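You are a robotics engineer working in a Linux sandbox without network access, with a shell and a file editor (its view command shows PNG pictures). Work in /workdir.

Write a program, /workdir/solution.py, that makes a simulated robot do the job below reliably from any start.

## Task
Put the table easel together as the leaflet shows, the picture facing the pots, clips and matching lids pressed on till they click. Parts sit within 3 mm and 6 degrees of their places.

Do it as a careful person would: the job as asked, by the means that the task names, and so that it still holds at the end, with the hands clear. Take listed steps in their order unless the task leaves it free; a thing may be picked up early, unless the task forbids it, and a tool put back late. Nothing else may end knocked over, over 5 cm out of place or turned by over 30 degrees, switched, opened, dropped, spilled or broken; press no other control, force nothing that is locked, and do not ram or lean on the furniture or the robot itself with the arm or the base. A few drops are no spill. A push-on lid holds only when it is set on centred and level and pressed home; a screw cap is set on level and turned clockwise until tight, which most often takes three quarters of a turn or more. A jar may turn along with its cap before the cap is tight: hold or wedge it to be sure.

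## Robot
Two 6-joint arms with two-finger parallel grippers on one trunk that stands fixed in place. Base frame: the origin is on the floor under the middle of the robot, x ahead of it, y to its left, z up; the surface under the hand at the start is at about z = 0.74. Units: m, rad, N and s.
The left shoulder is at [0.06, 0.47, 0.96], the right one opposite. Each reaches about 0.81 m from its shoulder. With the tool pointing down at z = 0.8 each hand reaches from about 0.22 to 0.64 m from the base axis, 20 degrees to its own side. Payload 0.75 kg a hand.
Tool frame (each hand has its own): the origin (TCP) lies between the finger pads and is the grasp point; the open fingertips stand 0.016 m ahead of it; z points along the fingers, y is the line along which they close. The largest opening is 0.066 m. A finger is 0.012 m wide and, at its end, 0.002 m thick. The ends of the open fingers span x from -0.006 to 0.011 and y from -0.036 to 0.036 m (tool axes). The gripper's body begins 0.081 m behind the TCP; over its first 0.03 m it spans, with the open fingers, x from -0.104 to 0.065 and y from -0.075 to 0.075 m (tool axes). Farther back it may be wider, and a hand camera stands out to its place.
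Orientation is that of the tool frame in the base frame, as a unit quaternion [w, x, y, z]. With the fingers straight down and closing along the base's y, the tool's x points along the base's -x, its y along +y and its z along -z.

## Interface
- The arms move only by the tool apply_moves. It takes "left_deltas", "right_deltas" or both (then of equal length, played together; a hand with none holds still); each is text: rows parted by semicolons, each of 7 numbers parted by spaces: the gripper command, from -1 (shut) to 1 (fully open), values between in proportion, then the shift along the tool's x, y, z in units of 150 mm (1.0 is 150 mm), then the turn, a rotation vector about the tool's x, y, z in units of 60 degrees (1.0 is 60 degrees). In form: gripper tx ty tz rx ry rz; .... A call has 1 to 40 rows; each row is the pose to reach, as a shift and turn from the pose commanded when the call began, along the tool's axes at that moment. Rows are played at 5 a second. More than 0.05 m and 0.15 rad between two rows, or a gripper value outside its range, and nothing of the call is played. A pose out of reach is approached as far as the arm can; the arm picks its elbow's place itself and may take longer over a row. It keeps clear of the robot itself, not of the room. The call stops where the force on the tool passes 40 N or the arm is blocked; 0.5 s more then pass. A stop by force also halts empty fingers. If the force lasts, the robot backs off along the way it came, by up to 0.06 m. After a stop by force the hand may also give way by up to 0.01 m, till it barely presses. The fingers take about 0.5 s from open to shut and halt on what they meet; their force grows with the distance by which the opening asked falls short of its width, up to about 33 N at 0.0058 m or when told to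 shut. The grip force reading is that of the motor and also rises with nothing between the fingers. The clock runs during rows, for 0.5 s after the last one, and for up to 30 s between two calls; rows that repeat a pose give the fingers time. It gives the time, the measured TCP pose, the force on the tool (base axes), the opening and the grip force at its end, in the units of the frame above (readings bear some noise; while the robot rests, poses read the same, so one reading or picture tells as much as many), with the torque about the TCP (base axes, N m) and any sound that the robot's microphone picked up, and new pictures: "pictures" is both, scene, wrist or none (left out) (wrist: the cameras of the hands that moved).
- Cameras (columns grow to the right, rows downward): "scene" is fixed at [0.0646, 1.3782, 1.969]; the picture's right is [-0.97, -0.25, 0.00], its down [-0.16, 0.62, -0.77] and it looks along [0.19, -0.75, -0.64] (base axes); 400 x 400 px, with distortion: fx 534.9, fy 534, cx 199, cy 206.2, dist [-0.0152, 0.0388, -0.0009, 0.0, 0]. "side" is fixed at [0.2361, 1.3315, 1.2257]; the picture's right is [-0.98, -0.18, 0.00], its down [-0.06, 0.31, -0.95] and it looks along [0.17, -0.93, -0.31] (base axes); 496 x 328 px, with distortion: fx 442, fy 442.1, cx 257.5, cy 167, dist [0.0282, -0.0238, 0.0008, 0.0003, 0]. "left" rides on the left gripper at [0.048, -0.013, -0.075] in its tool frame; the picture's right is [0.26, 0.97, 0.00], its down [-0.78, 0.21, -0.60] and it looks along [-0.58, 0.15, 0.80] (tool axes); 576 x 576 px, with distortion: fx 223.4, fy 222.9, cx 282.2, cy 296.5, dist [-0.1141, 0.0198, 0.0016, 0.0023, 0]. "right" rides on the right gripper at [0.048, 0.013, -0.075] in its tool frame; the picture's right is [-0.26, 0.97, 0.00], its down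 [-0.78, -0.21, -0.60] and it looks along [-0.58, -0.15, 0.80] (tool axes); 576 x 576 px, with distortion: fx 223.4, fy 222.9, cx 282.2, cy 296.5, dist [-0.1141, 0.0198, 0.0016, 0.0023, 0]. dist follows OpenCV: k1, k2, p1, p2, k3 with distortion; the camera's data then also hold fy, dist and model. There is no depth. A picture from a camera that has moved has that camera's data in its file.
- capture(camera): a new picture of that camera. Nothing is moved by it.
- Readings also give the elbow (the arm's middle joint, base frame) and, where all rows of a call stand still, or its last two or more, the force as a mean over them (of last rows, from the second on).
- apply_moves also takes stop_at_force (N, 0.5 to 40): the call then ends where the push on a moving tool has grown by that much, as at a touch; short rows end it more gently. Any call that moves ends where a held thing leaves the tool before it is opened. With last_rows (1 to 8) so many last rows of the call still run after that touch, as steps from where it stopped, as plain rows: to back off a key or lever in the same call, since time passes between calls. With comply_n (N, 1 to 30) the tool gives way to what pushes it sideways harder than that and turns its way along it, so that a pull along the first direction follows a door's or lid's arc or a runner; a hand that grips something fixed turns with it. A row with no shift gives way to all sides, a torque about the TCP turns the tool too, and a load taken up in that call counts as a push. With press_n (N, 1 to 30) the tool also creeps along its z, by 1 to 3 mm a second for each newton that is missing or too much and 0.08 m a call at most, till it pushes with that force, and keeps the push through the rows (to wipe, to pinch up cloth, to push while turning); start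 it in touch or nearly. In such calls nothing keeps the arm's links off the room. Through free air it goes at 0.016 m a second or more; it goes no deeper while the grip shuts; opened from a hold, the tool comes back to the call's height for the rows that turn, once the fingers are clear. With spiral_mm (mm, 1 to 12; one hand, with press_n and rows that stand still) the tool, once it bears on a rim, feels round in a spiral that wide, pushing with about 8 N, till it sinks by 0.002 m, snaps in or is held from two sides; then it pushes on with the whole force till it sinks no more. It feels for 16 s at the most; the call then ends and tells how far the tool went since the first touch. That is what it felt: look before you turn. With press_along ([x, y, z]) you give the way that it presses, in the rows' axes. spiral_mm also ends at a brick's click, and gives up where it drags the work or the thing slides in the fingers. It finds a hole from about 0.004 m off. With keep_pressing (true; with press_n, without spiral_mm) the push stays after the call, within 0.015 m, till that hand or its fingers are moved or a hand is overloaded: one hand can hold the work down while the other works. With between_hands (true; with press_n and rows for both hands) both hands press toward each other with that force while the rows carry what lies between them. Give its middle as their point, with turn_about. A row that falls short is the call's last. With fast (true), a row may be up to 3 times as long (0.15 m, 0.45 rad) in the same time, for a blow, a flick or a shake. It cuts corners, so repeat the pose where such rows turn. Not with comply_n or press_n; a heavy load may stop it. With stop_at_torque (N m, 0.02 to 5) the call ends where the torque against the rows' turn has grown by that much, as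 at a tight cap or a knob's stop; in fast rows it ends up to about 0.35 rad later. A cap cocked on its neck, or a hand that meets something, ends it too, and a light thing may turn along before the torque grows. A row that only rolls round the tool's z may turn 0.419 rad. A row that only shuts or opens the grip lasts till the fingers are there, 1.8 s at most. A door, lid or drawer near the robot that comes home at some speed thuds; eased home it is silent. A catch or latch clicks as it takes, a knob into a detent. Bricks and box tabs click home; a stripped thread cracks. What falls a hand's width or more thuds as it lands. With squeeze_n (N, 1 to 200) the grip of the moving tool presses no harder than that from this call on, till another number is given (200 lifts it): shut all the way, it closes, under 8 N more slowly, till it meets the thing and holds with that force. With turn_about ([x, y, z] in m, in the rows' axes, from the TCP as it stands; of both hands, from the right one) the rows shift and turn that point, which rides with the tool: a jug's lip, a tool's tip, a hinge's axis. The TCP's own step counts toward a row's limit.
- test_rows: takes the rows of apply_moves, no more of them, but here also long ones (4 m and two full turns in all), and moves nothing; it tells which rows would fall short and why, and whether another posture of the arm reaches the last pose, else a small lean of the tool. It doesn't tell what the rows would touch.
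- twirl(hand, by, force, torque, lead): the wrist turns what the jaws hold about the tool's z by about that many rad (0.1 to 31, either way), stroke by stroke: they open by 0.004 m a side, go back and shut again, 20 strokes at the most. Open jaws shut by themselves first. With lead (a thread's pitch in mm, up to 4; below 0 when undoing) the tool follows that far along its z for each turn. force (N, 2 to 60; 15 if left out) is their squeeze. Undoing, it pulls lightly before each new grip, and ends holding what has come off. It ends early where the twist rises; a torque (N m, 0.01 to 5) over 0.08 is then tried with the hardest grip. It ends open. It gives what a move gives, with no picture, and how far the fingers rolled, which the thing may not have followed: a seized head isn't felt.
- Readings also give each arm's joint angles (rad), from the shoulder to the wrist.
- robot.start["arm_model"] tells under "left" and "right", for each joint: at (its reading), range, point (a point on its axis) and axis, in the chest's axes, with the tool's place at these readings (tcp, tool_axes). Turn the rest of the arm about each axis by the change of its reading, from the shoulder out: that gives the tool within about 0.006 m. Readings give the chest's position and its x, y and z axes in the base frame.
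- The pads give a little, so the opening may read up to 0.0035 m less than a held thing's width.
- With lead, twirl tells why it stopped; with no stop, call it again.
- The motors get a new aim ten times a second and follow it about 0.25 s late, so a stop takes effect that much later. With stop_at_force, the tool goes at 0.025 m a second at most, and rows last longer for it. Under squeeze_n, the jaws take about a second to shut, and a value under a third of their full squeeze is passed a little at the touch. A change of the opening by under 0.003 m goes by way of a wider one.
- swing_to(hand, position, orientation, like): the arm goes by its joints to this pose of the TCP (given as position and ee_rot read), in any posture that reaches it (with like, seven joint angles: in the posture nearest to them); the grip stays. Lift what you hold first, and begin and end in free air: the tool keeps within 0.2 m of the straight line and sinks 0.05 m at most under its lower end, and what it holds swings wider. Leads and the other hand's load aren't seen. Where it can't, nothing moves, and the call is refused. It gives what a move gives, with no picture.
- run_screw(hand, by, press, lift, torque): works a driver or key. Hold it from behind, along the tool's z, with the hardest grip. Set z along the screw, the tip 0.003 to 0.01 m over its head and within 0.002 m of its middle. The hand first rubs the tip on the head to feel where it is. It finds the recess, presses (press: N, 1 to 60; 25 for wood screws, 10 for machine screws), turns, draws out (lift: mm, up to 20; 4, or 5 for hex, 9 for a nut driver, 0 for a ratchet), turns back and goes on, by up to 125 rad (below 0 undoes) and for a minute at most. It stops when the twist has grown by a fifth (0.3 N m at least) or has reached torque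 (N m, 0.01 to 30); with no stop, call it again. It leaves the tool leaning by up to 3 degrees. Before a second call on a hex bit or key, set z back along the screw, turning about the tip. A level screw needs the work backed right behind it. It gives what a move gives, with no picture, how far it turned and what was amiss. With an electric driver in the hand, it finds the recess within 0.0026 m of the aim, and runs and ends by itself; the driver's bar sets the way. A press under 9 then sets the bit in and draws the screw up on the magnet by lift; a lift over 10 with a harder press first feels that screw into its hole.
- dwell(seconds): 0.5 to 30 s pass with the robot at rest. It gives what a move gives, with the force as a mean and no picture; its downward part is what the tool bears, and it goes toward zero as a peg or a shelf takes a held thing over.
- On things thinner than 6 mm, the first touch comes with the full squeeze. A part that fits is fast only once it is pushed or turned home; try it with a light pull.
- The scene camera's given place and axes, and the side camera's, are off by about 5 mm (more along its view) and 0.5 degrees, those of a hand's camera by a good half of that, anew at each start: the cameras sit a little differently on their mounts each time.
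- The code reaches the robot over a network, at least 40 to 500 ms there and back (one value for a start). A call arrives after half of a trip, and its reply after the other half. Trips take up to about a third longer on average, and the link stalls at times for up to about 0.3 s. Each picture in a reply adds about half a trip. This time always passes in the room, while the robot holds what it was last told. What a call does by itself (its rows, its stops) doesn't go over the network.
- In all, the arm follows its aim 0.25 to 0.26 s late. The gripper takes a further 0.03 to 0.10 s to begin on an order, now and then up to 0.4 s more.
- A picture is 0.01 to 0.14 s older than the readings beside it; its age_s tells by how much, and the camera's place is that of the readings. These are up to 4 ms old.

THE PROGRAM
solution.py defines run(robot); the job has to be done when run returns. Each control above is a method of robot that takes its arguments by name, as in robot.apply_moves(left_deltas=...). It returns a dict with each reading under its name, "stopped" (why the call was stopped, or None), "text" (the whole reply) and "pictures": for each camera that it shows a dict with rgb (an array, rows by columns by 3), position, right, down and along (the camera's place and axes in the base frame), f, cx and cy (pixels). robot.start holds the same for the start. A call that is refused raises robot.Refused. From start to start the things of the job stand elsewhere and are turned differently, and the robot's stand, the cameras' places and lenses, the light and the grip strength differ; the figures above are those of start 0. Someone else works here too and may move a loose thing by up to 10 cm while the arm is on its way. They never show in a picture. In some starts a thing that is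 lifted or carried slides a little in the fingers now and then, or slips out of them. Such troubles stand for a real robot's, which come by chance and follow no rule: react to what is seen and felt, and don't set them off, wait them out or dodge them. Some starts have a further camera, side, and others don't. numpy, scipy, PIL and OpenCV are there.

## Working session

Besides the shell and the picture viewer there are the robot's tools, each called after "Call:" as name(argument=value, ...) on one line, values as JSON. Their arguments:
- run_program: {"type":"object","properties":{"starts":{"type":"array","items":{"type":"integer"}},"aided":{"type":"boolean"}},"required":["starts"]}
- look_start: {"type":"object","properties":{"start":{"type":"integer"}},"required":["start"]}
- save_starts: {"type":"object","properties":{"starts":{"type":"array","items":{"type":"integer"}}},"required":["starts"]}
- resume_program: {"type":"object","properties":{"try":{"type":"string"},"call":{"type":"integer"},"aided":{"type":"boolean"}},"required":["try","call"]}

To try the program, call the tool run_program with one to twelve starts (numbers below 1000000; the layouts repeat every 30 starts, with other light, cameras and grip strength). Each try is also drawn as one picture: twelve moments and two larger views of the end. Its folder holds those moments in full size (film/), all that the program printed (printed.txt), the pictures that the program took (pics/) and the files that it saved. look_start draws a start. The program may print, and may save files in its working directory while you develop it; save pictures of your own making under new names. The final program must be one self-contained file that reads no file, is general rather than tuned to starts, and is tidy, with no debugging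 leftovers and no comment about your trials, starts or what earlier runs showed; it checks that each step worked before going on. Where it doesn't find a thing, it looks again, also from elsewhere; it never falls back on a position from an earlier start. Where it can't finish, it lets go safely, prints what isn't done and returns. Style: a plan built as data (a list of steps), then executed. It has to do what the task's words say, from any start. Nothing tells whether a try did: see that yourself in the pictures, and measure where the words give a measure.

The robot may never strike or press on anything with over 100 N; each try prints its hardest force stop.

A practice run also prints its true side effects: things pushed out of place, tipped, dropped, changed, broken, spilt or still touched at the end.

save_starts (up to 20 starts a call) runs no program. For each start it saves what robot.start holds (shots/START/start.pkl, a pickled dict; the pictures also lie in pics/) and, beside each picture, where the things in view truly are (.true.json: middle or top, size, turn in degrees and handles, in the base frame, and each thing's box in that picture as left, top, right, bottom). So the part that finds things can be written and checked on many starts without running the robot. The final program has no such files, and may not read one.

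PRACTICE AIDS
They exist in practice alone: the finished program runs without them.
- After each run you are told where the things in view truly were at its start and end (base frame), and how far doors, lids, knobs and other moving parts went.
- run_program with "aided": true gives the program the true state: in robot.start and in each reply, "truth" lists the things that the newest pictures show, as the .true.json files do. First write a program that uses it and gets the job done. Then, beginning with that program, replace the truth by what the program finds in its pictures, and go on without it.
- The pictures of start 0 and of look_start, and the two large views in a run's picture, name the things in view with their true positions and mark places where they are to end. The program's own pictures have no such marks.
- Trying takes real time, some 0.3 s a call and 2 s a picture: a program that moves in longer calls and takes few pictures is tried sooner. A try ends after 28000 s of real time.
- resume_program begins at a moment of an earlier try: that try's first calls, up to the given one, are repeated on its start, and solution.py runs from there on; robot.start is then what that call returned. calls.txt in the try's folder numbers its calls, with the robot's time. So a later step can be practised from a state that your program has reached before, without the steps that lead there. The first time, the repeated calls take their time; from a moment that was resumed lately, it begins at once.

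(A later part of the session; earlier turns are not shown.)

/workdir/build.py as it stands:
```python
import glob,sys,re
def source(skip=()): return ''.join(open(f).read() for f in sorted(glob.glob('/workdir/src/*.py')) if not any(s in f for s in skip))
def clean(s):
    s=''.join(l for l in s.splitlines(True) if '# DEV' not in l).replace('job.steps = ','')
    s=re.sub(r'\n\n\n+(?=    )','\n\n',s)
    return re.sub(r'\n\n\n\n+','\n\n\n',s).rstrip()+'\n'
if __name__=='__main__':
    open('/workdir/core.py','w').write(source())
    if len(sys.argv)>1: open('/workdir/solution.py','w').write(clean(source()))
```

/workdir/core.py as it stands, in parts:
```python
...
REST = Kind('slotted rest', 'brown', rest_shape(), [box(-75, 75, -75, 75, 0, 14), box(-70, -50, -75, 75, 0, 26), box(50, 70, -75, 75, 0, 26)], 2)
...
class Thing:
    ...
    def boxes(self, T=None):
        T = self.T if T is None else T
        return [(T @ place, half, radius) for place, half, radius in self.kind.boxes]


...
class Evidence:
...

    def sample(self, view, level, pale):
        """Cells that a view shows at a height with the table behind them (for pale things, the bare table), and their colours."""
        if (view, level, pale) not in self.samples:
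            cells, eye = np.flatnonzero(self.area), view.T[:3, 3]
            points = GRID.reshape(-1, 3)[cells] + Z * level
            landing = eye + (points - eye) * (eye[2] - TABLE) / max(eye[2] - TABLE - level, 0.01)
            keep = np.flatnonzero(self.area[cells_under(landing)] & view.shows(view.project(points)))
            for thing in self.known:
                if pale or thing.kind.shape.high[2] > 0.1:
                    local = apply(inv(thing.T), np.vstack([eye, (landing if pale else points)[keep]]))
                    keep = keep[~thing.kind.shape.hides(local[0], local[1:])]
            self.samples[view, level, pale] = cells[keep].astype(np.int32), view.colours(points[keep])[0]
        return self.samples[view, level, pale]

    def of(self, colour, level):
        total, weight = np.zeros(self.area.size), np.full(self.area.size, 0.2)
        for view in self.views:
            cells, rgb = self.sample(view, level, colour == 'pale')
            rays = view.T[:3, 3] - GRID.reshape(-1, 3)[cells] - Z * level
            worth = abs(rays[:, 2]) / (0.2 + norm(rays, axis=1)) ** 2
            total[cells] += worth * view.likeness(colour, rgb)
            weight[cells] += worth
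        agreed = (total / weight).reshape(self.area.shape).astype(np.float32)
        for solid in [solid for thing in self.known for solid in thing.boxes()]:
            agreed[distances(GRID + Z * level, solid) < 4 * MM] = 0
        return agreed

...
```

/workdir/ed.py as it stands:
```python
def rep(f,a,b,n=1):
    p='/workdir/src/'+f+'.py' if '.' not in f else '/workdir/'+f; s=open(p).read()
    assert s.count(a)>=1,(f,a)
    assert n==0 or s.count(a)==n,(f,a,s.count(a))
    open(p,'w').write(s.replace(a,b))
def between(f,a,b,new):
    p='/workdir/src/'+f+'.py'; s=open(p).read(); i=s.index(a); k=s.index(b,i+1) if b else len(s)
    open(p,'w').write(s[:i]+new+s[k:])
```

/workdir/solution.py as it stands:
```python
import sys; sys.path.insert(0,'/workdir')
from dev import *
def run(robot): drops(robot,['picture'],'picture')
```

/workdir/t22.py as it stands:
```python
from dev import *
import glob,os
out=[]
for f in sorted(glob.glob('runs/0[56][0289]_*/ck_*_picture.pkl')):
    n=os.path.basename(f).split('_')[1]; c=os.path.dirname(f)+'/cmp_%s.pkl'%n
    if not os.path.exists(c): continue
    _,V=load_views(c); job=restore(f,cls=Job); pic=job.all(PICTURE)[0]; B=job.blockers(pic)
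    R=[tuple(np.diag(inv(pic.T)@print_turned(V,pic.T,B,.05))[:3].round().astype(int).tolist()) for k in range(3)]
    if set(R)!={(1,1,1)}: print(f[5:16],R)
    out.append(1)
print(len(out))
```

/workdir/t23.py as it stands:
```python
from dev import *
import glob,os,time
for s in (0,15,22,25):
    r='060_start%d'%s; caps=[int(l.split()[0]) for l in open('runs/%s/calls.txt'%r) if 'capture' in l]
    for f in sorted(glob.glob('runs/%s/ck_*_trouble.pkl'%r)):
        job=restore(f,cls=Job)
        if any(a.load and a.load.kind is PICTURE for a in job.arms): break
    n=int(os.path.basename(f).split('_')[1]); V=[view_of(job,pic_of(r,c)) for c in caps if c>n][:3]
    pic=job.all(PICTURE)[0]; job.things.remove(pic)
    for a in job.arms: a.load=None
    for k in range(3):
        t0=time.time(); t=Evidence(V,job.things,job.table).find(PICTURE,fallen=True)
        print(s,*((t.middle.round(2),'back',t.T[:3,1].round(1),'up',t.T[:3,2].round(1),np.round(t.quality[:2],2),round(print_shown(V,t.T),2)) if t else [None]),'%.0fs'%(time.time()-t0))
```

View /workdir/v/a.png

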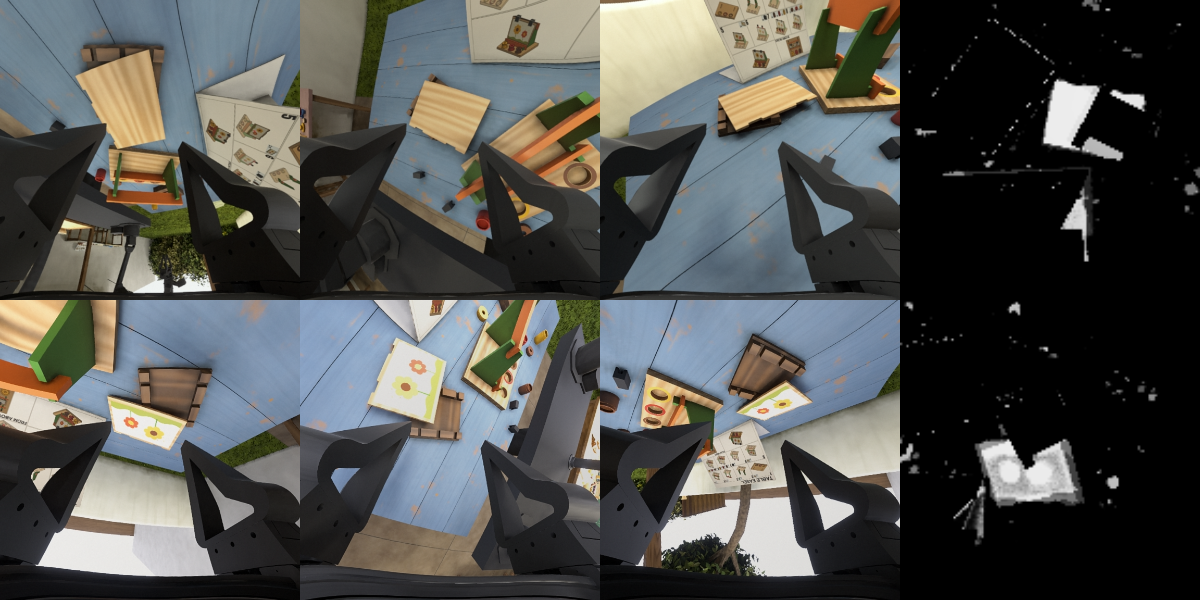

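```bash
cd /workdir; export OMP_NUM_THREADS=1 OPENBLAS_NUM_THREADS=1
python3 - <<'E'
from ed import rep,between
rep('f_seek',"""            for thing in self.known:
                if pale or thing.kind.shape.high[2] > 0.1:""","""            for thing in self.masks(pale):
                if pale or thing.kind.shape.high[2] > 0.1:""")
rep('f_seek',"for solid in [solid for thing in self.known for solid in thing.boxes()]:","for solid in [solid for thing in self.masks(colour == 'pale') for solid in thing.boxes()]:")
rep('f_seek',"""    def sample(self, view, level, pale):""",'''    def masks(self, pale):
        """The things that are left out of the maps: all that are known, but not the rest if the picture may lie on it."""
        return [thing for thing in self.known if not (pale and thing.kind is REST)]

    def sample(self, view, level, pale):''')
E
python3 build.py; sed -i 's/for s in (0,15,22,25)/for s in (0,3,15,18,22,25)/' t23.py; python3 t23.py
```

```text
0 [0.47 0.27 0.77] back [ 0.  -0.1  1. ] up [-0.3 -0.9 -0.1] [1.18 1.05] 0.0 5s
0 [0.47 0.27 0.77] back [ 0.  -0.1  1. ] up [-0.3 -0.9 -0.1] [1.18 1.05] 0.0 5s
0 [0.47 0.27 0.77] back [ 0.  -0.1  1. ] up [-0.3 -0.9 -0.1] [1.18 1.05] 0.0 5s
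3 [0.59 0.19 0.76] back [-0.2  0.1 -1. ] up [ 0.9 -0.4 -0.2] [1.1  0.79] 0.49 3s
3 [0.59 0.19 0.76] back [-0.2  0.1 -1. ] up [ 0.9 -0.4 -0.2] [1.1  0.76] 0.49 3s
3 [0.59 0.19 0.76] back [-0.2  0.1 -1. ] up [ 0.9 -0.4 -0.2] [1.26 1.24] 0.49 3s
15 [0.65 0.19 0.77] back [-0.1  0.1 -1. ] up [ 1.   0.2 -0. ] [0.82 0.77] 0.45 10s
15 [0.64 0.19 0.77] back [-0.1  0.2 -1. ] up [ 1.   0.3 -0. ] [0.79 0.68] 0.49 12s
15 None 10s
18 [0.74 0.31 0.76] back [-0.2 -0.1 -1. ] up [ 0.8  0.6 -0.2] [1.09 0.94] 0.49 3s
18 [0.74 0.31 0.76] back [-0.2 -0.1 -1. ] up [ 0.8  0.6 -0.2] [1.09 0.86] 0.49 3s
18 [0.74 0.31 0.76] back [-0.2 -0.1 -1. ] up [ 0.8  0.6 -0.2] [1.2 1.1] 0.49 3s
22 [0.53 0.35 0.77] back [-0. -0.  1.] up [-1.   0.2 -0. ] [1.18 1.05] 0.0 3s
22 [0.53 0.35 0.77] back [-0. -0.  1.] up [-1.   0.2 -0. ] [1.18 1.05] 0.0 3s
22 [0.53 0.35 0.77] back [-0. -0.  1.] up [-1.   0.2 -0. ] [1.18 1.05] 0.0 3s
25 [0.48 0.34 0.77] back [-0.  0.  1.] up [-1.   0.1 -0. ] [1.13 1.13] 0.0 5s
25 [0.48 0.34 0.77] back [0. 0. 1.] up [-1.   0.1 -0. ] [1.13 0.72] 0.0 4s
25 [0.48 0.34 0.77] back [-0.  0.  1.] up [-1.   0.1 -0. ] [1.13 0.72] 0.0 4s
```

Call:
run_program(starts=[3,15,18,20,22,7,9,27])

```text
start 3: the program ran to its end; ended at 537 s after 240 calls; force stops 1, the hardest at 40 N; side effects: none; picture: runs/061_start3/film.png
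truly, at the start (base frame, m): easel base middle [0.548, -0.072, 0.75], turned 169.0 degrees; green easel side middle [0.443, -0.395, 0.833], turned -80.0 degrees; green easel side middle [0.456, -0.464, 0.833], turned -80.0 degrees; orange cross rail middle [0.334, 0.307, 0.757], turned 78.0 degrees; orange cross rail middle [0.432, 0.231, 0.771], turned -112.0 degrees; picture board middle [0.529, 0.193, 0.828], turned -112.0 degrees; yellow paint pot middle [0.308, -0.35, 0.762], turned 30.0 degrees; red paint pot middle [0.526, -0.268, 0.762], turned -172.0 degrees; brown paint pot middle [0.389, -0.289, 0.762], turned -54.0 degrees; black picture clip middle [0.321, 0.053, 0.755], turned 118.0 degrees; black picture clip middle [0.346, 0.123, 0.755], turned 115.0 degrees; yellow pot lid middle [0.6, -0.305, 0.746], turned 49.0 degrees; red pot lid middle [0.342, -0.215, 0.746], turned 88.0 degrees; brown pot lid middle [0.357, -0.131, 0.746], turned 70.0 degrees; slotted block middle [0.46, -0.427, 0.755], turned -80.0 degrees; slotted rest middle [0.481, 0.212, 0.753], turned -112.0 degrees
truly, at the end (base frame, m): easel base middle [0.392, -0.115, 0.75], turned -82.0 degrees; green easel side middle [0.434, -0.2, 0.823], turned -81.0 degrees; green easel side middle [0.408, -0.022, 0.823], turned -82.0 degrees; orange cross rail middle [0.379, -0.118, 0.779], turned 98.0 degrees; orange cross rail middle [0.451, -0.106, 0.895], turned -82.0 degrees; picture board middle [0.41, -0.113, 0.856], turned -82.0 degrees; yellow paint pot middle [0.308, -0.35, 0.762], turned 30.0 degrees; red paint pot middle [0.526, -0.268, 0.762], turned -172.0 degrees; brown paint pot middle [0.389, -0.289, 0.762], turned -54.0 degrees; black picture clip middle [0.321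, 0.053, 0.755], turned 118.0 degrees; black picture clip middle [0.346, 0.123, 0.755], turned 115.0 degrees; yellow pot lid middle [0.6, -0.305, 0.746], turned 49.0 degrees; red pot lid middle [0.582, -0.386, 0.746], turned 52.0 degrees; brown pot lid middle [0.305, -0.448, 0.746], turned 54.0 degrees; slotted block middle [0.46, -0.427, 0.755], turned -80.0 degrees; slotted rest middle [0.479, 0.214, 0.753], turned -112.0 degrees
   #62 apply_moves stopped: stopped in row 1 (right hand): the force on the tool passed its limit at 40 N (the readings are from after the stop); the 
no DROP picture [0.5  0.04 0.95]
the left arm was held up
the picture has slipped out
END not done: ['left clip', 'right clip'] cpu 126

start 15: the program ran to its end; ended at 895 s after 323 calls; force stops 0; side effects: none; picture: runs/061_start15/film.png
truly, at the start (base frame, m): easel base middle [0.443, -0.1, 0.75], turned -90.0 degrees; green easel side middle [0.544, -0.369, 0.833], turned -110.0 degrees; green easel side middle [0.52, -0.435, 0.833], turned -110.0 degrees; orange cross rail middle [0.537, 0.221, 0.771], turned -63.0 degrees; orange cross rail middle [0.369, 0.321, 0.757], turned -105.0 degrees; picture board middle [0.584, 0.244, 0.828], turned -63.0 degrees; yellow paint pot middle [0.302, -0.441, 0.762], turned 55.0 degrees; red paint pot middle [0.401, -0.276, 0.762], turned 154.0 degrees; brown paint pot middle [0.272, -0.111, 0.762], turned 177.0 degrees; black picture clip middle [0.292, -0.006, 0.755], turned -71.0 degrees; black picture clip middle [0.244, 0.079, 0.755], turned -2.0 degrees; yellow pot lid middle [0.59, -0.208, 0.746], turned -165.0 degrees; red pot lid middle [0.424, -0.355, 0.746], turned 170.0 degrees; brown pot lid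 middle [0.319, -0.33, 0.746], turned -54.0 degrees; slotted block middle [0.543, -0.406, 0.755], turned -110.0 degrees; slotted rest middle [0.537, 0.221, 0.753], turned -63.0 degrees
truly, at the end (base frame, m): easel base middle [0.445, -0.068, 0.75], turned -82.0 degrees; green easel side middle [0.461, 0.025, 0.823], turned -82.0 degrees; green easel side middle [0.486, -0.153, 0.823], turned -82.0 degrees; orange cross rail middle [0.432, -0.07, 0.779], turned -82.0 degrees; orange cross rail middle [0.504, -0.06, 0.895], turned -82.0 degrees; picture board middle [0.679, -0.027, 0.81], turned 177.0 degrees; yellow paint pot middle [0.302, -0.441, 0.762], turned 55.0 degrees; red paint pot middle [0.401, -0.276, 0.762], turned 154.0 degrees; brown paint pot middle [0.272, -0.111, 0.762], turned 177.0 degrees; black picture clip middle [0.292, -0.006, 0.755], turned -71.0 degrees; black picture clip middle [0.244, 0.079, 0.755], turned -2.0 degrees; yellow pot lid middle [0.59, -0.208, 0.746], turned -165.0 degrees; red pot lid middle [0.424, -0.355, 0.746], turned 170.0 degrees; brown pot lid middle [0.319, -0.33, 0.746], turned -54.0 degrees; slotted block middle [0.543, -0.406, 0.755], turned -110.0 degrees; slotted rest middle [0.539, 0.222, 0.753], turned -64.0 degrees
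no DROP picture [0.55 0.12 1.  ]
the left arm was held up
the picture has slipped out
the picture is not in its place
END not done: ['picture', 'left clip'] cpu 335

start 18: the program ran to its end; ended at 599 s after 307 calls; force stops 0; side effects: none; picture: runs/061_start18/film.png
truly, at the start (base frame, m): easel base middle [0.568, -0.023, 0.75], turned 97.0 degrees; green easel side middle [0.657, -0.227, 0.833], turned -96.0 degrees; green easel side middle [0.649, -0.297, 0.833], turned -96.0 degrees; orange cross rail middle [0.372, 0.193, 0.757], turned 90.0 degrees; orange cross rail middle [0.342, 0.232, 0.757], turned -92.0 degrees; picture board middle [0.693, 0.282, 0.828], turned -59.0 degrees; yellow paint pot middle [0.36, -0.327, 0.762], turned 80.0 degrees; red paint pot middle [0.369, -0.067, 0.762], turned 12.0 degrees; brown paint pot middle [0.415, -0.437, 0.762], turned -162.0 degrees; black picture clip middle [0.367, -0.01, 0.755], turned -67.0 degrees; black picture clip middle [0.45, 0.159, 0.755], turned 16.0 degrees; yellow pot lid middle [0.339, -0.458, 0.746], turned 62.0 degrees; red pot lid middle [0.457, -0.257, 0.746], turned -82.0 degrees; brown pot lid middle [0.716, -0.458, 0.746], turned -85.0 degrees; slotted block middle [0.664, -0.263, 0.755], turned -96.0 degrees; slotted rest middle [0.648, 0.255, 0.753], turned -59.0 degrees
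truly, at the end (base frame, m): easel base middle [0.434, -0.073, 0.75], turned -83.0 degrees; green easel side middle [0.453, 0.02, 0.823], turned -83.0 degrees; green easel side middle [0.473, -0.159, 0.823], turned -83.0 degrees; orange cross rail middle [0.421, -0.075, 0.779], turned -83.0 degrees; orange cross rail middle [0.494, -0.066, 0.895], turned -83.0 degrees; picture board middle [0.451, -0.071, 0.856], turned -83.0 degrees; yellow paint pot middle [0.36, -0.327, 0.762], turned 80.0 degrees; red paint pot middle [0.521, -0.461, 0.762], turned -32.0 degrees; brown paint pot middle [0.415, -0.437, 0.762], turned -162.0 degrees; black picture clip middle [0.477, -0.353, 0.755], turned -36.0 degrees; black picture clip middle [0.45, 0.159, 0.755], turned 16.0 degrees; yellow pot lid middle [0.339, -0.458, 0.746], turned 62.0 degrees; red pot lid middle [0.457, -0.257, 0.746], turned -82.0 degrees; brown pot lid middle [0.716, -0.458, 0.746], turned -85.0 degrees
the top rail is not quite in its place
no DROP picture [0.64 0.16 0.94]
the left arm was held up
the picture has slipped out
no hand can bring the picture there
END not done: ['left clip', 'right clip'] cpu 182

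start 20: the program ran to its end; ended at 471 s after 256 calls; force stops 0; side effects: none; picture: runs/061_start20/film.png
truly, at the start (base frame, m): easel base middle [0.567, 0.131, 0.75], turned 178.0 degrees; green easel side middle [0.574, -0.184, 0.833], turned -90.0 degrees; green easel side middle [0.574, -0.254, 0.833], turned -90.0 degrees; orange cross rail middle [0.653, 0.468, 0.757], turned -97.0 degrees; orange cross rail middle [0.35, 0.386, 0.757], turned -85.0 degrees; picture board middle [0.59, 0.428, 0.828], turned -109.0 degrees; yellow paint pot middle [0.37, -0.316, 0.762], turned 139.0 degrees; red paint pot middle [0.379, -0.092, 0.762], turned 170.0 degrees; brown paint pot middle [0.458, -0.06, 0.762], turned -175.0 degrees; black picture clip middle [0.398, 0.477, 0.755], turned 1.0 degrees; black picture clip middle [0.302, 0.28, 0.755], turned -17.0 degrees; yellow pot lid middle [0.39, 0.173, 0.746], turned -3.0 degrees; red pot lid middle [0.362, -0.226, 0.746], turned 45.0 degrees; brown pot lid middle [0.296, -0.295, 0.746], turned -91.0 degrees; slotted rest middle [0.541, 0.445, 0.753], turned -109.0 degrees
truly, at the end (base frame, m): easel base middle [0.414, 0.109, 0.75], turned -24.0 degrees; green easel side middle [0.344, 0.172, 0.823], turned -24.0 degrees; green easel side middle [0.508, 0.099, 0.823], turned -24.0 degrees; orange cross rail middle [0.409, 0.097, 0.779], turned 156.0 degrees; orange cross rail middle [0.439, 0.163, 0.895], turned 156.0 degrees; picture board middle [0.423, 0.126, 0.856], turned -24.0 degrees; yellow paint pot middle [0.37, -0.316, 0.762], turned 139.0 degrees; red paint pot middle [0.379, -0.092, 0.762], turned 170.0 degrees; brown paint pot middle [0.458, -0.06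, 0.762], turned -175.0 degrees; black picture clip middle [0.298, 0.548, 0.755], turned -19.0 degrees; black picture clip middle [0.302, 0.28, 0.755], turned -17.0 degrees; yellow pot lid middle [0.31, -0.026, 0.746], turned -14.0 degrees; red pot lid middle [0.362, -0.226, 0.746], turned 45.0 degrees; brown pot lid middle [0.296, -0.295, 0.746], turned -91.0 degrees; slotted rest middle [0.543, 0.444, 0.753], turned -109.0 degrees
no DROP picture [0.58 0.34 0.92]
the left arm was held up
the picture has slipped out
no hand can bring the picture there
END not done: ['left clip', 'right clip'] cpu 145

start 22: the program ran to its end; ended at 391 s after 226 calls; force stops 0; side effects: none; picture: runs/061_start22/film.png
truly, at the start (base frame, m): easel base middle [0.485, 0.096, 0.75], turned 22.0 degrees; green easel side middle [0.466, -0.118, 0.833], turned -79.0 degrees; green easel side middle [0.48, -0.186, 0.833], turned -79.0 degrees; orange cross rail middle [0.552, 0.393, 0.771], turned -118.0 degrees; orange cross rail middle [0.365, 0.423, 0.757], turned 92.0 degrees; picture board middle [0.598, 0.369, 0.828], turned -118.0 degrees; yellow paint pot middle [0.333, -0.311, 0.762], turned -54.0 degrees; red paint pot middle [0.277, 0.155, 0.762], turned 14.0 degrees; brown paint pot middle [0.647, -0.113, 0.762], turned -152.0 degrees; black picture clip middle [0.261, 0.264, 0.755], turned -35.0 degrees; black picture clip middle [0.32, 0.395, 0.755], turned -73.0 degrees; yellow pot lid middle [0.419, -0.329, 0.746], turned -5.0 degrees; red pot lid middle [0.286, -0.187, 0.746], turned 105.0 degrees; brown pot lid middle [0.282, 0.049, 0.746], turned -94.0 degrees; slotted block middle [0.484, -0.15, 0.755], turned -79.0 degrees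; slotted rest middle [0.552, 0.393, 0.753], turned -118.0 degrees
truly, at the end (base frame, m): easel base middle [0.447, 0.102, 0.75], turned -37.0 degrees; green easel side middle [0.393, 0.18, 0.823], turned -37.0 degrees; green easel side middle [0.536, 0.071, 0.823], turned -37.0 degrees; orange cross rail middle [0.439, 0.091, 0.779], turned -37.0 degrees; orange cross rail middle [0.483, 0.15, 0.895], turned -37.0 degrees; picture board middle [0.459, 0.117, 0.856], turned -37.0 degrees; yellow paint pot middle [0.333, -0.311, 0.762], turned -54.0 degrees; red paint pot middle [0.277, 0.155, 0.762], turned 14.0 degrees; brown paint pot middle [0.647, -0.113, 0.762], turned -152.0 degrees; black picture clip middle [0.261, 0.264, 0.755], turned -35.0 degrees; black picture clip middle [0.32, 0.395, 0.755], turned -73.0 degrees; yellow pot lid middle [0.419, -0.329, 0.746], turned -5.0 degrees; red pot lid middle [0.286, -0.187, 0.746], turned 105.0 degrees; brown pot lid middle [0.282, 0.049, 0.746], turned -94.0 degrees; slotted rest middle [0.551, 0.394, 0.753], turned -118.0 degrees
no DROP picture [0.57 0.31 0.93]
the left arm was held up
the picture has slipped out
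END not done: ['left clip', 'right clip'] cpu 97

start 7: the program ran to its end; ended at 937 s after 375 calls; force stops 0; side effects: ea panel on the floor; picture: runs/061_start7/film.png
truly, at the start (base frame, m): easel base middle [0.569, -0.004, 0.75], turned 179.0 degrees; green easel side middle [0.497, -0.254, 0.833], turned -86.0 degrees; green easel side middle [0.502, -0.324, 0.833], turned -86.0 degrees; orange cross rail middle [0.38, 0.323, 0.757], turned 122.0 degrees; orange cross rail middle [0.717, 0.314, 0.757], turned 82.0 degrees; picture board middle [0.637, 0.256, 0.828], turned -111.0 degrees; yellow paint pot middle [0.387, -0.185, 0.762], turned -105.0 degrees; red paint pot middle [0.358, -0.057, 0.762], turned 43.0 degrees; brown paint pot middle [0.302, -0.366, 0.762], turned 86.0 degrees; black picture clip middle [0.299, 0.029, 0.755], turned -127.0 degrees; black picture clip middle [0.359, 0.136, 0.755], turned 38.0 degrees; yellow pot lid middle [0.607, -0.474, 0.746], turned 48.0 degrees; red pot lid middle [0.537, -0.448, 0.746], turned 86.0 degrees; brown pot lid middle [0.5, -0.524, 0.746], turned -4.0 degrees; slotted block middle [0.511, -0.288, 0.755], turned -86.0 degrees; slotted rest middle [0.588, 0.275, 0.753], turned -111.0 degrees
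truly, at the end (base frame, m): easel base middle [0.503, 0.029, 0.75], turned -35.0 degrees; green easel side middle [0.447, 0.104, 0.823], turned -35.0 degrees; green easel side middle [0.594, 0.001, 0.823], turned -35.0 degrees; orange cross rail middle [0.538, 0.077, 0.895], turned 145.0 degrees; orange cross rail middle [0.496, 0.018, 0.779], turned 145.0 degrees; picture board middle [-0.048, -0.303, 0.026], turned 173.0 degrees; yellow paint pot middle [0.385, -0.187, 0.762], turned -105.0 degrees; red paint pot middle [0.338, -0.075, 0.762], turned 47.0 degrees; brown paint pot middle [0.302, -0.366, 0.762], turned 86.0 degrees; black picture clip middle [0.299, 0.029, 0.755], turned -127.0 degrees; black picture clip middle [0.359, 0.136, 0.755], turned 38.0 degrees; yellow pot lid middle [0.607, -0.474, 0.746], turned 48.0 degrees; red pot lid middle [0.537, -0.448, 0.746], turned 86.0 degrees; brown pot lid middle [0.5, -0.524, 0.746], turned -4.0 degrees; slotted block middle [0.51, -0.288, 0.755], turned -86.0 degrees
no DROP picture [0.62 0.22 0.89]
the left arm was held up
the picture has slipped out
the picture is not between the fingers
the picture is not in its place
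the picture is not where it was set down
END not done: ['picture', 'left clip'] cpu 239

start 9: the program ran to its end; ended at 419 s after 224 calls; force stops 0; side effects: none; picture: runs/061_start9/film.png
truly, at the start (base frame, m): easel base middle [0.49, 0.068, 0.75], turned -92.0 degrees; green easel side middle [0.495, -0.194, 0.833], turned -89.0 degrees; green easel side middle [0.496, -0.264, 0.833], turned -89.0 degrees; orange cross rail middle [0.58, 0.332, 0.757], turned 93.0 degrees; orange cross rail middle [0.342, 0.237, 0.757], turned -178.0 degrees; picture board middle [0.491, 0.356, 0.828], turned -91.0 degrees; yellow paint pot middle [0.342, -0.187, 0.762], turned 105.0 degrees; red paint pot middle [0.4, -0.114, 0.762], turned 42.0 degrees; brown paint pot middle [0.712, -0.231, 0.762], turned -128.0 degrees; black picture clip middle [0.302, 0.305, 0.755], turned -55.0 degrees; black picture clip middle [0.317, 0.076, 0.755], turned 92.0 degrees; yellow pot lid middle [0.262, -0.194, 0.746], turned 99.0 degrees; red pot lid middle [0.287, -0.028, 0.746], turned 168.0 degrees; brown pot lid middle [0.515, -0.365, 0.746], turned 29.0 degrees; slotted rest middle [0.439, 0.357, 0.753], turned -91.0 degrees; slotted block middle [0.507, -0.228, 0.755], turned -89.0 degrees
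truly, at the end (base frame, m): easel base middle [0.491, 0.029, 0.75], turned -23.0 degrees; green easel side middle [0.42, 0.09, 0.823], turned -22.0 degrees; green easel side middle [0.586, 0.021, 0.823], turned -22.0 degrees; orange cross rail middle [0.487, 0.016, 0.779], turned -23.0 degrees; orange cross rail middle [0.514, 0.084, 0.895], turned -23.0 degrees; picture board middle [0.498, 0.046, 0.856], turned -23.0 degrees; yellow paint pot middle [0.342, -0.187, 0.762], turned 105.0 degrees; red paint pot middle [0.4, -0.114, 0.762], turned 42.0 degrees; brown paint pot middle [0.712, -0.231, 0.762], turned -128.0 degrees; black picture clip middle [0.302, 0.305, 0.755], turned -55.0 degrees; black picture clip middle [0.317, 0.076, 0.755], turned 92.0 degrees; yellow pot lid middle [0.262, -0.194, 0.746], turned 99.0 degrees; red pot lid middle [0.287, -0.028, 0.746], turned 168.0 degrees; brown pot lid middle [0.515, -0.365, 0.746], turned 29.0 degrees; slotted rest middle [0.439, 0.357, 0.753], turned -91.0 degrees; slotted block middle [0.506, -0.228, 0.755], turned -89.0 degrees
no DROP picture [0.49 0.34 0.87]
the left arm was held up
the picture has slipped out
END not done: ['left clip', 'right clip'] cpu 102

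start 27: the program ran to its end; ended at 531 s after 279 calls; force stops 1, the hardest at 40 N; side effects: none; picture: runs/061_start27/film.png
truly, at the start (base frame, m): easel base middle [0.502, -0.017, 0.75], turned 170.0 degrees; green easel side middle [0.433, -0.312, 0.833], turned -121.0 degrees; green easel side middle [0.397, -0.372, 0.833], turned -121.0 degrees; orange cross rail middle [0.5, 0.244, 0.771], turned -97.0 degrees; orange cross rail middle [0.323, 0.016, 0.757], turned -96.0 degrees; picture board middle [0.551, 0.238, 0.828], turned -97.0 degrees; yellow paint pot middle [0.271, -0.319, 0.762], turned 13.0 degrees; red paint pot middle [0.636, -0.21, 0.762], turned 99.0 degrees; brown paint pot middle [0.356, -0.19, 0.762], turned 103.0 degrees; black picture clip middle [0.282, 0.246, 0.755], turned 62.0 degrees; black picture clip middle [0.317, 0.339, 0.755], turned -48.0 degrees; yellow pot lid middle [0.268, -0.391, 0.746], turned -107.0 degrees; red pot lid middle [0.259, 0.042, 0.746], turned 92.0 degrees; brown pot lid middle [0.458, -0.193, 0.746], turned -127.0 degrees; slotted rest middle [0.5, 0.244, 0.753], turned -97.0 degrees; slotted block middle [0.425, -0.348, 0.755], turned -121.0 degrees
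truly, at the end (base frame, m): easel base middle [0.331, -0.018, 0.75], turned 100.0 degrees; green easel side middle [0.318, -0.112, 0.823], turned 100.0 degrees; green easel side middle [0.288, 0.066, 0.823], turned 100.0 degrees; orange cross rail middle [0.345, -0.016, 0.779], turned 100.0 degrees; orange cross rail middle [0.273, -0.029, 0.895], turned -80.0 degrees; picture board middle [0.313, -0.022, 0.856], turned 100.0 degrees; yellow paint pot middle [0.271, -0.319, 0.762], turned 13.0 degrees; red paint pot middle [0.636, -0.21, 0.762], turned 99.0 degrees; brown paint pot middle [0.356, -0.19, 0.762], turned 103.0 degrees; black picture clip middle [0.282, 0.246, 0.755], turned 62.0 degrees; black picture clip middle [0.317, 0.339, 0.755], turned -48.0 degrees; yellow pot lid middle [0.268, -0.391, 0.746], turned -107.0 degrees; red pot lid middle [0.253, 0.542, 0.746], turned 172.0 degrees; brown pot lid middle [0.458, -0.193, 0.746], turned -127.0 degrees; slotted block middle [0.425, -0.348, 0.755], turned -121.0 degrees; slotted rest middle [0.495, 0.244, 0.753], turned -96.0 degrees
   #61 apply_moves stopped: stopped in row 4 (left hand): the force on the tool passed its limit at 40 N (the readings are from after the stop); the c
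no DROP picture [0.48 0.16 0.9 ]
the left arm was held up
the picture has slipped out
the picture is not between the fingers
END not done: ['left clip', 'right clip'] cpu 127
```

```bash
cd /workdir; export OMP_NUM_THREADS=1 OPENBLAS_NUM_THREADS=1; sed -i 's/0\[56\]\[0289\]_/061_/' t22.py; python3 t22.py; for s in 7 15; do awk '/^picture/{f=1} f' runs/061_start$s/log.txt | grep 'leg\|confirm picture\|width\|^the\|thud\|face\|left \[' | cut -c1-130 | sed "s/^/$s/" | tail -n +6 | head -26; done
```

```text
6
7the picture has slipped out
7  leg picture [0.6  0.28 0.77] left [  0.   0. 140.] lean 15 variant 5 [ 0.35 -0.15  1.1 ] False (322, np.int64(0))
7  #206 confirm picture True [ -1.6   8.3  10.6 |  1.6  -3.6   1.1]
7  #208 confirm picture True [ -0.0   0.9   0.3 |  0.0  -0.2   0.2]
7  width 0.0065
7  #217 confirm picture True [  0.1  -0.9   1.0 |  0.7   0.2  -1.0]
7  #219 confirm picture True [  0.7   0.4  -0.1 |  0.1   0.2   0.2]
7  width 0.0053
7  leg picture [ 0.35 -0.15  1.1 ] right [ 0.  0. 12.] lean 120 variant 0 [0.51 0.04 0.98] False (88, np.int64(0))
7  #230 confirm picture True [  8.0  -2.5  -2.4 |  1.0   2.4   0.4]
7  #232 confirm picture True [ -2.1   0.0   0.3 | -0.8  -2.1  -0.6]
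7  width 0.0
7the picture is not between the fingers
7  leg picture [0.52 0.04 1.05] right [ 0.  0. 12.] lean 120 variant 0 [ 0.37 -0.11  0.94] False (86, np.int64(0))
7  #250 confirm picture False [  0.0   0.0   0.0 |  0.0   0.0   0.0]
7the picture is not in its place
7   #260 apply_moves stopped: None ['heard: thud, thud']
7  leg picture [ 0.35 -0.48  0.87] right [ 0.  0. 12.] lean 120 variant 0 [ 0.34 -0.07  1.12] False (50, np.int64(0))
7  #289 confirm picture False [  0.0   0.0   0.0 |  0.0   0.0   0.0]
7the picture is not in its place
7  leg picture [ 0.34 -0.07  1.12] right [ 0.  0. 12.] lean 120 variant 0 [ 0.32 -0.15  1.15] False (85, np.int64(0))
7  #303 confirm picture False [  0.0   0.0   0.0 |  0.0   0.0   0.0]
7the picture is not in its place
7  leg picture [ 0.32 -0.15  1.23] right [ 0.  0. 12.] lean 120 variant 0 [ 0.48 -0.13  1.15] False (50, np.int64(0))
7  #317 confirm picture False [  0.0   0.0   0.0 |  0.0   0.0   0.0]
7the picture is not in its place
15the left arm was held up
15the picture has slipped out
15  leg picture [0.53 0.3  0.75] left [88.  0. 16.] lean 180 variant 6 [ 0.39 -0.03  0.98] False (104, np.int64(0))
15  #182 confirm picture False [  0.0   0.0   0.0 |  0.0   0.0   0.0]
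15the picture is not in its place
15  leg picture [0.53 0.3  0.76] left [88.  0. 16.] lean 180 variant 6 [0.42 0.14 0.94] False (101, np.int64(0))
15  #192 confirm picture False [  0.0   0.0   0.0 |  0.0   0.0   0.0]
15the picture is not in its place
15  leg picture [0.54 0.3  0.75] left [88.  0. 16.] lean 180 variant 6 [0.35 0.04 1.15] False (145, np.int64(0))
15  #215 confirm picture False [  0.0   0.0   0.0 |  0.0   0.0   0.0]
15the picture is not in its place
15  leg picture [0.54 0.3  0.75] left [88.  0. 16.] lean 180 variant 6 [0.41 0.12 0.95] False (103, np.int64(0))
15  #249 confirm picture False [  0.0   0.0   0.0 |  0.0   0.0   0.0]
15the picture is not in its place
15  leg picture [0.53 0.3  0.76] left [88.  0. 16.] lean 180 variant 6 [0.29 0.14 1.1 ] False (100, np.int64(0))
15  #259 confirm picture False [  0.0   0.0   0.0 |  0.0   0.0   0.0]
15the picture is not in its place
15  leg picture [0.54 0.3  0.77] left [88.  0. 16.] lean 165 variant 4 [0.31 0.11 1.17] False (104, np.int64(0))
15  #269 confirm picture False [  0.0   0.0   0.0 |  0.0   0.0   0.0]
15the picture is not in its place
15  leg picture [0.53 0.3  0.75] left [88.  0. 16.] lean 180 variant 6 [0.33 0.08 1.  ] False (101, np.int64(0))
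15  #304 confirm picture False [  0.0   0.0   0.0 |  0.0   0.0   0.0]
15the picture is not in its place
15  leg picture [0.53 0.3  0.75] left [88.  0. 16.] lean 165 variant 6 [ 0.4  -0.02  1.11] False (102, np.int64(0))
15  #314 confirm picture False [  0.0   0.0   0.0 |  0.0   0.0   0.0]
15the picture is not in its place
```

View /workdir/runs/061_start7/film.png

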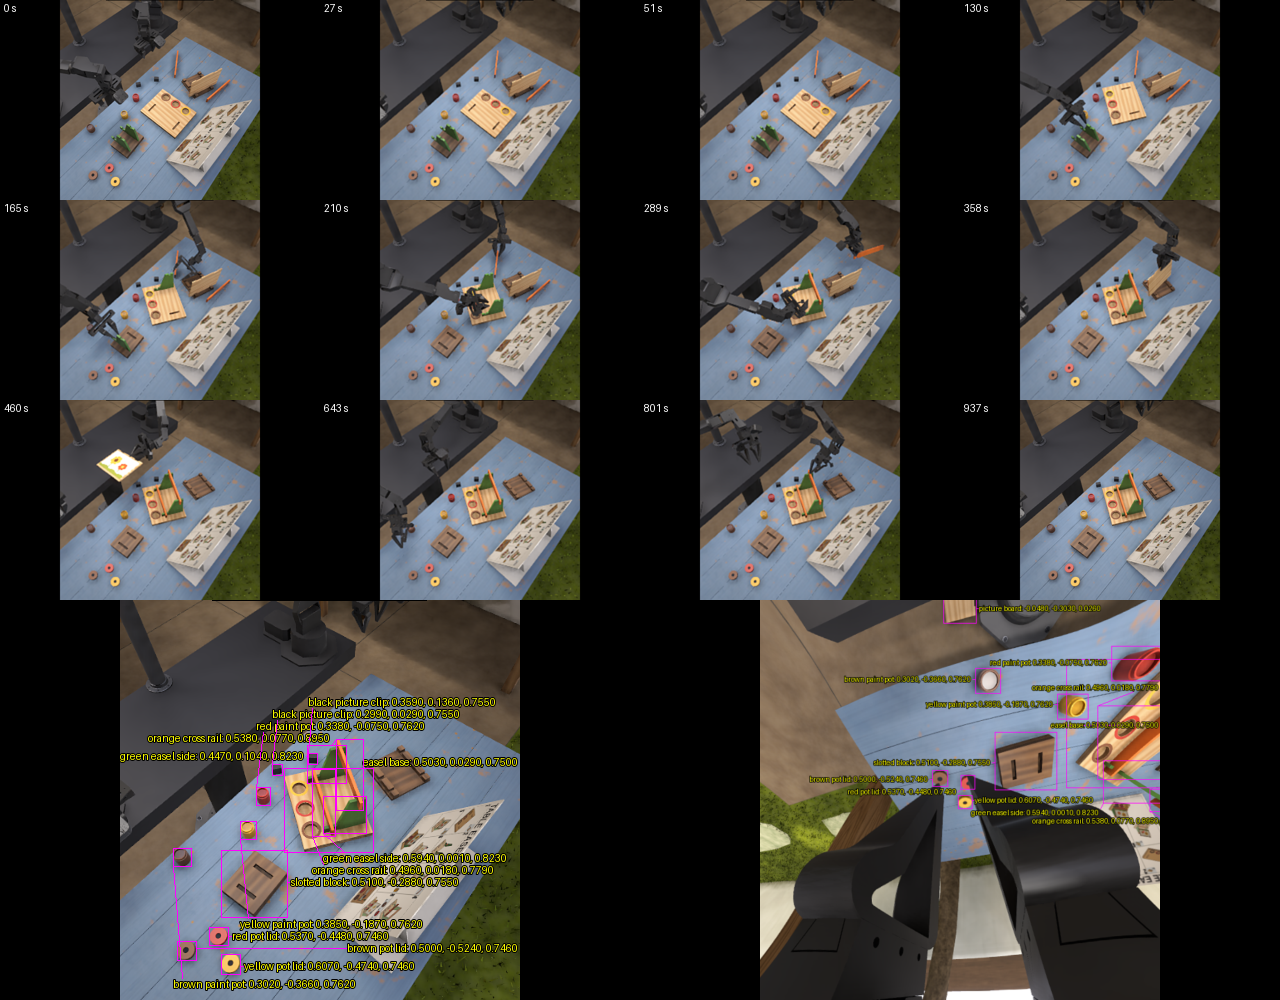

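```bash
cd /workdir; ls; wc -l src/*
```

```text
__pycache__
an1.py
an2.py
base.py
build.py
cal005.py
cal012.pkl
campose005.pkl
chk.py
colours.pkl
core.py
dev.py
devrun.py
e.py
ed.py
ex.py
feas.py
feas2.py
fitarm.py
fitbase.py
fitdim.py
hov.py
lay.py
layouts.py
meas.py
mk.sh
mka.sh
mkscenes.py
mont.py
near.py
o1.txt
o2.txt
off.py
paper.py
pics
pl
pm.py
runs
scenes
shots
sol_037.py
sol_057.py
solution.py
src
src_057
start0
stuck
synth.py
t1.py
t10.py
t11.py
t12.py
t13.py
t14.py
t15.py
t16.py
t17.py
t18.py
t19.py
t2.py
t20.py
t21.py
t22.py
t23.py
t24.py
t3.py
t4.py
t5.py
t6.py
t7.py
t8.py
t9.py
v
why.py
z.py
   108 src/a_pose.py
    69 src/b_kin.py
   109 src/c_shape.py
   205 src/d_parts.py
   122 src/e_view.py
   122 src/f_match.py
   220 src/f_seek.py
   179 src/g_arm.py
   206 src/h_room.py
   180 src/i_scene.py
   212 src/j_plan.py
   167 src/k_hand.py
   122 src/k_insert.py
   124 src/k_relay.py
   293 src/l_job.py
  2438 total
```

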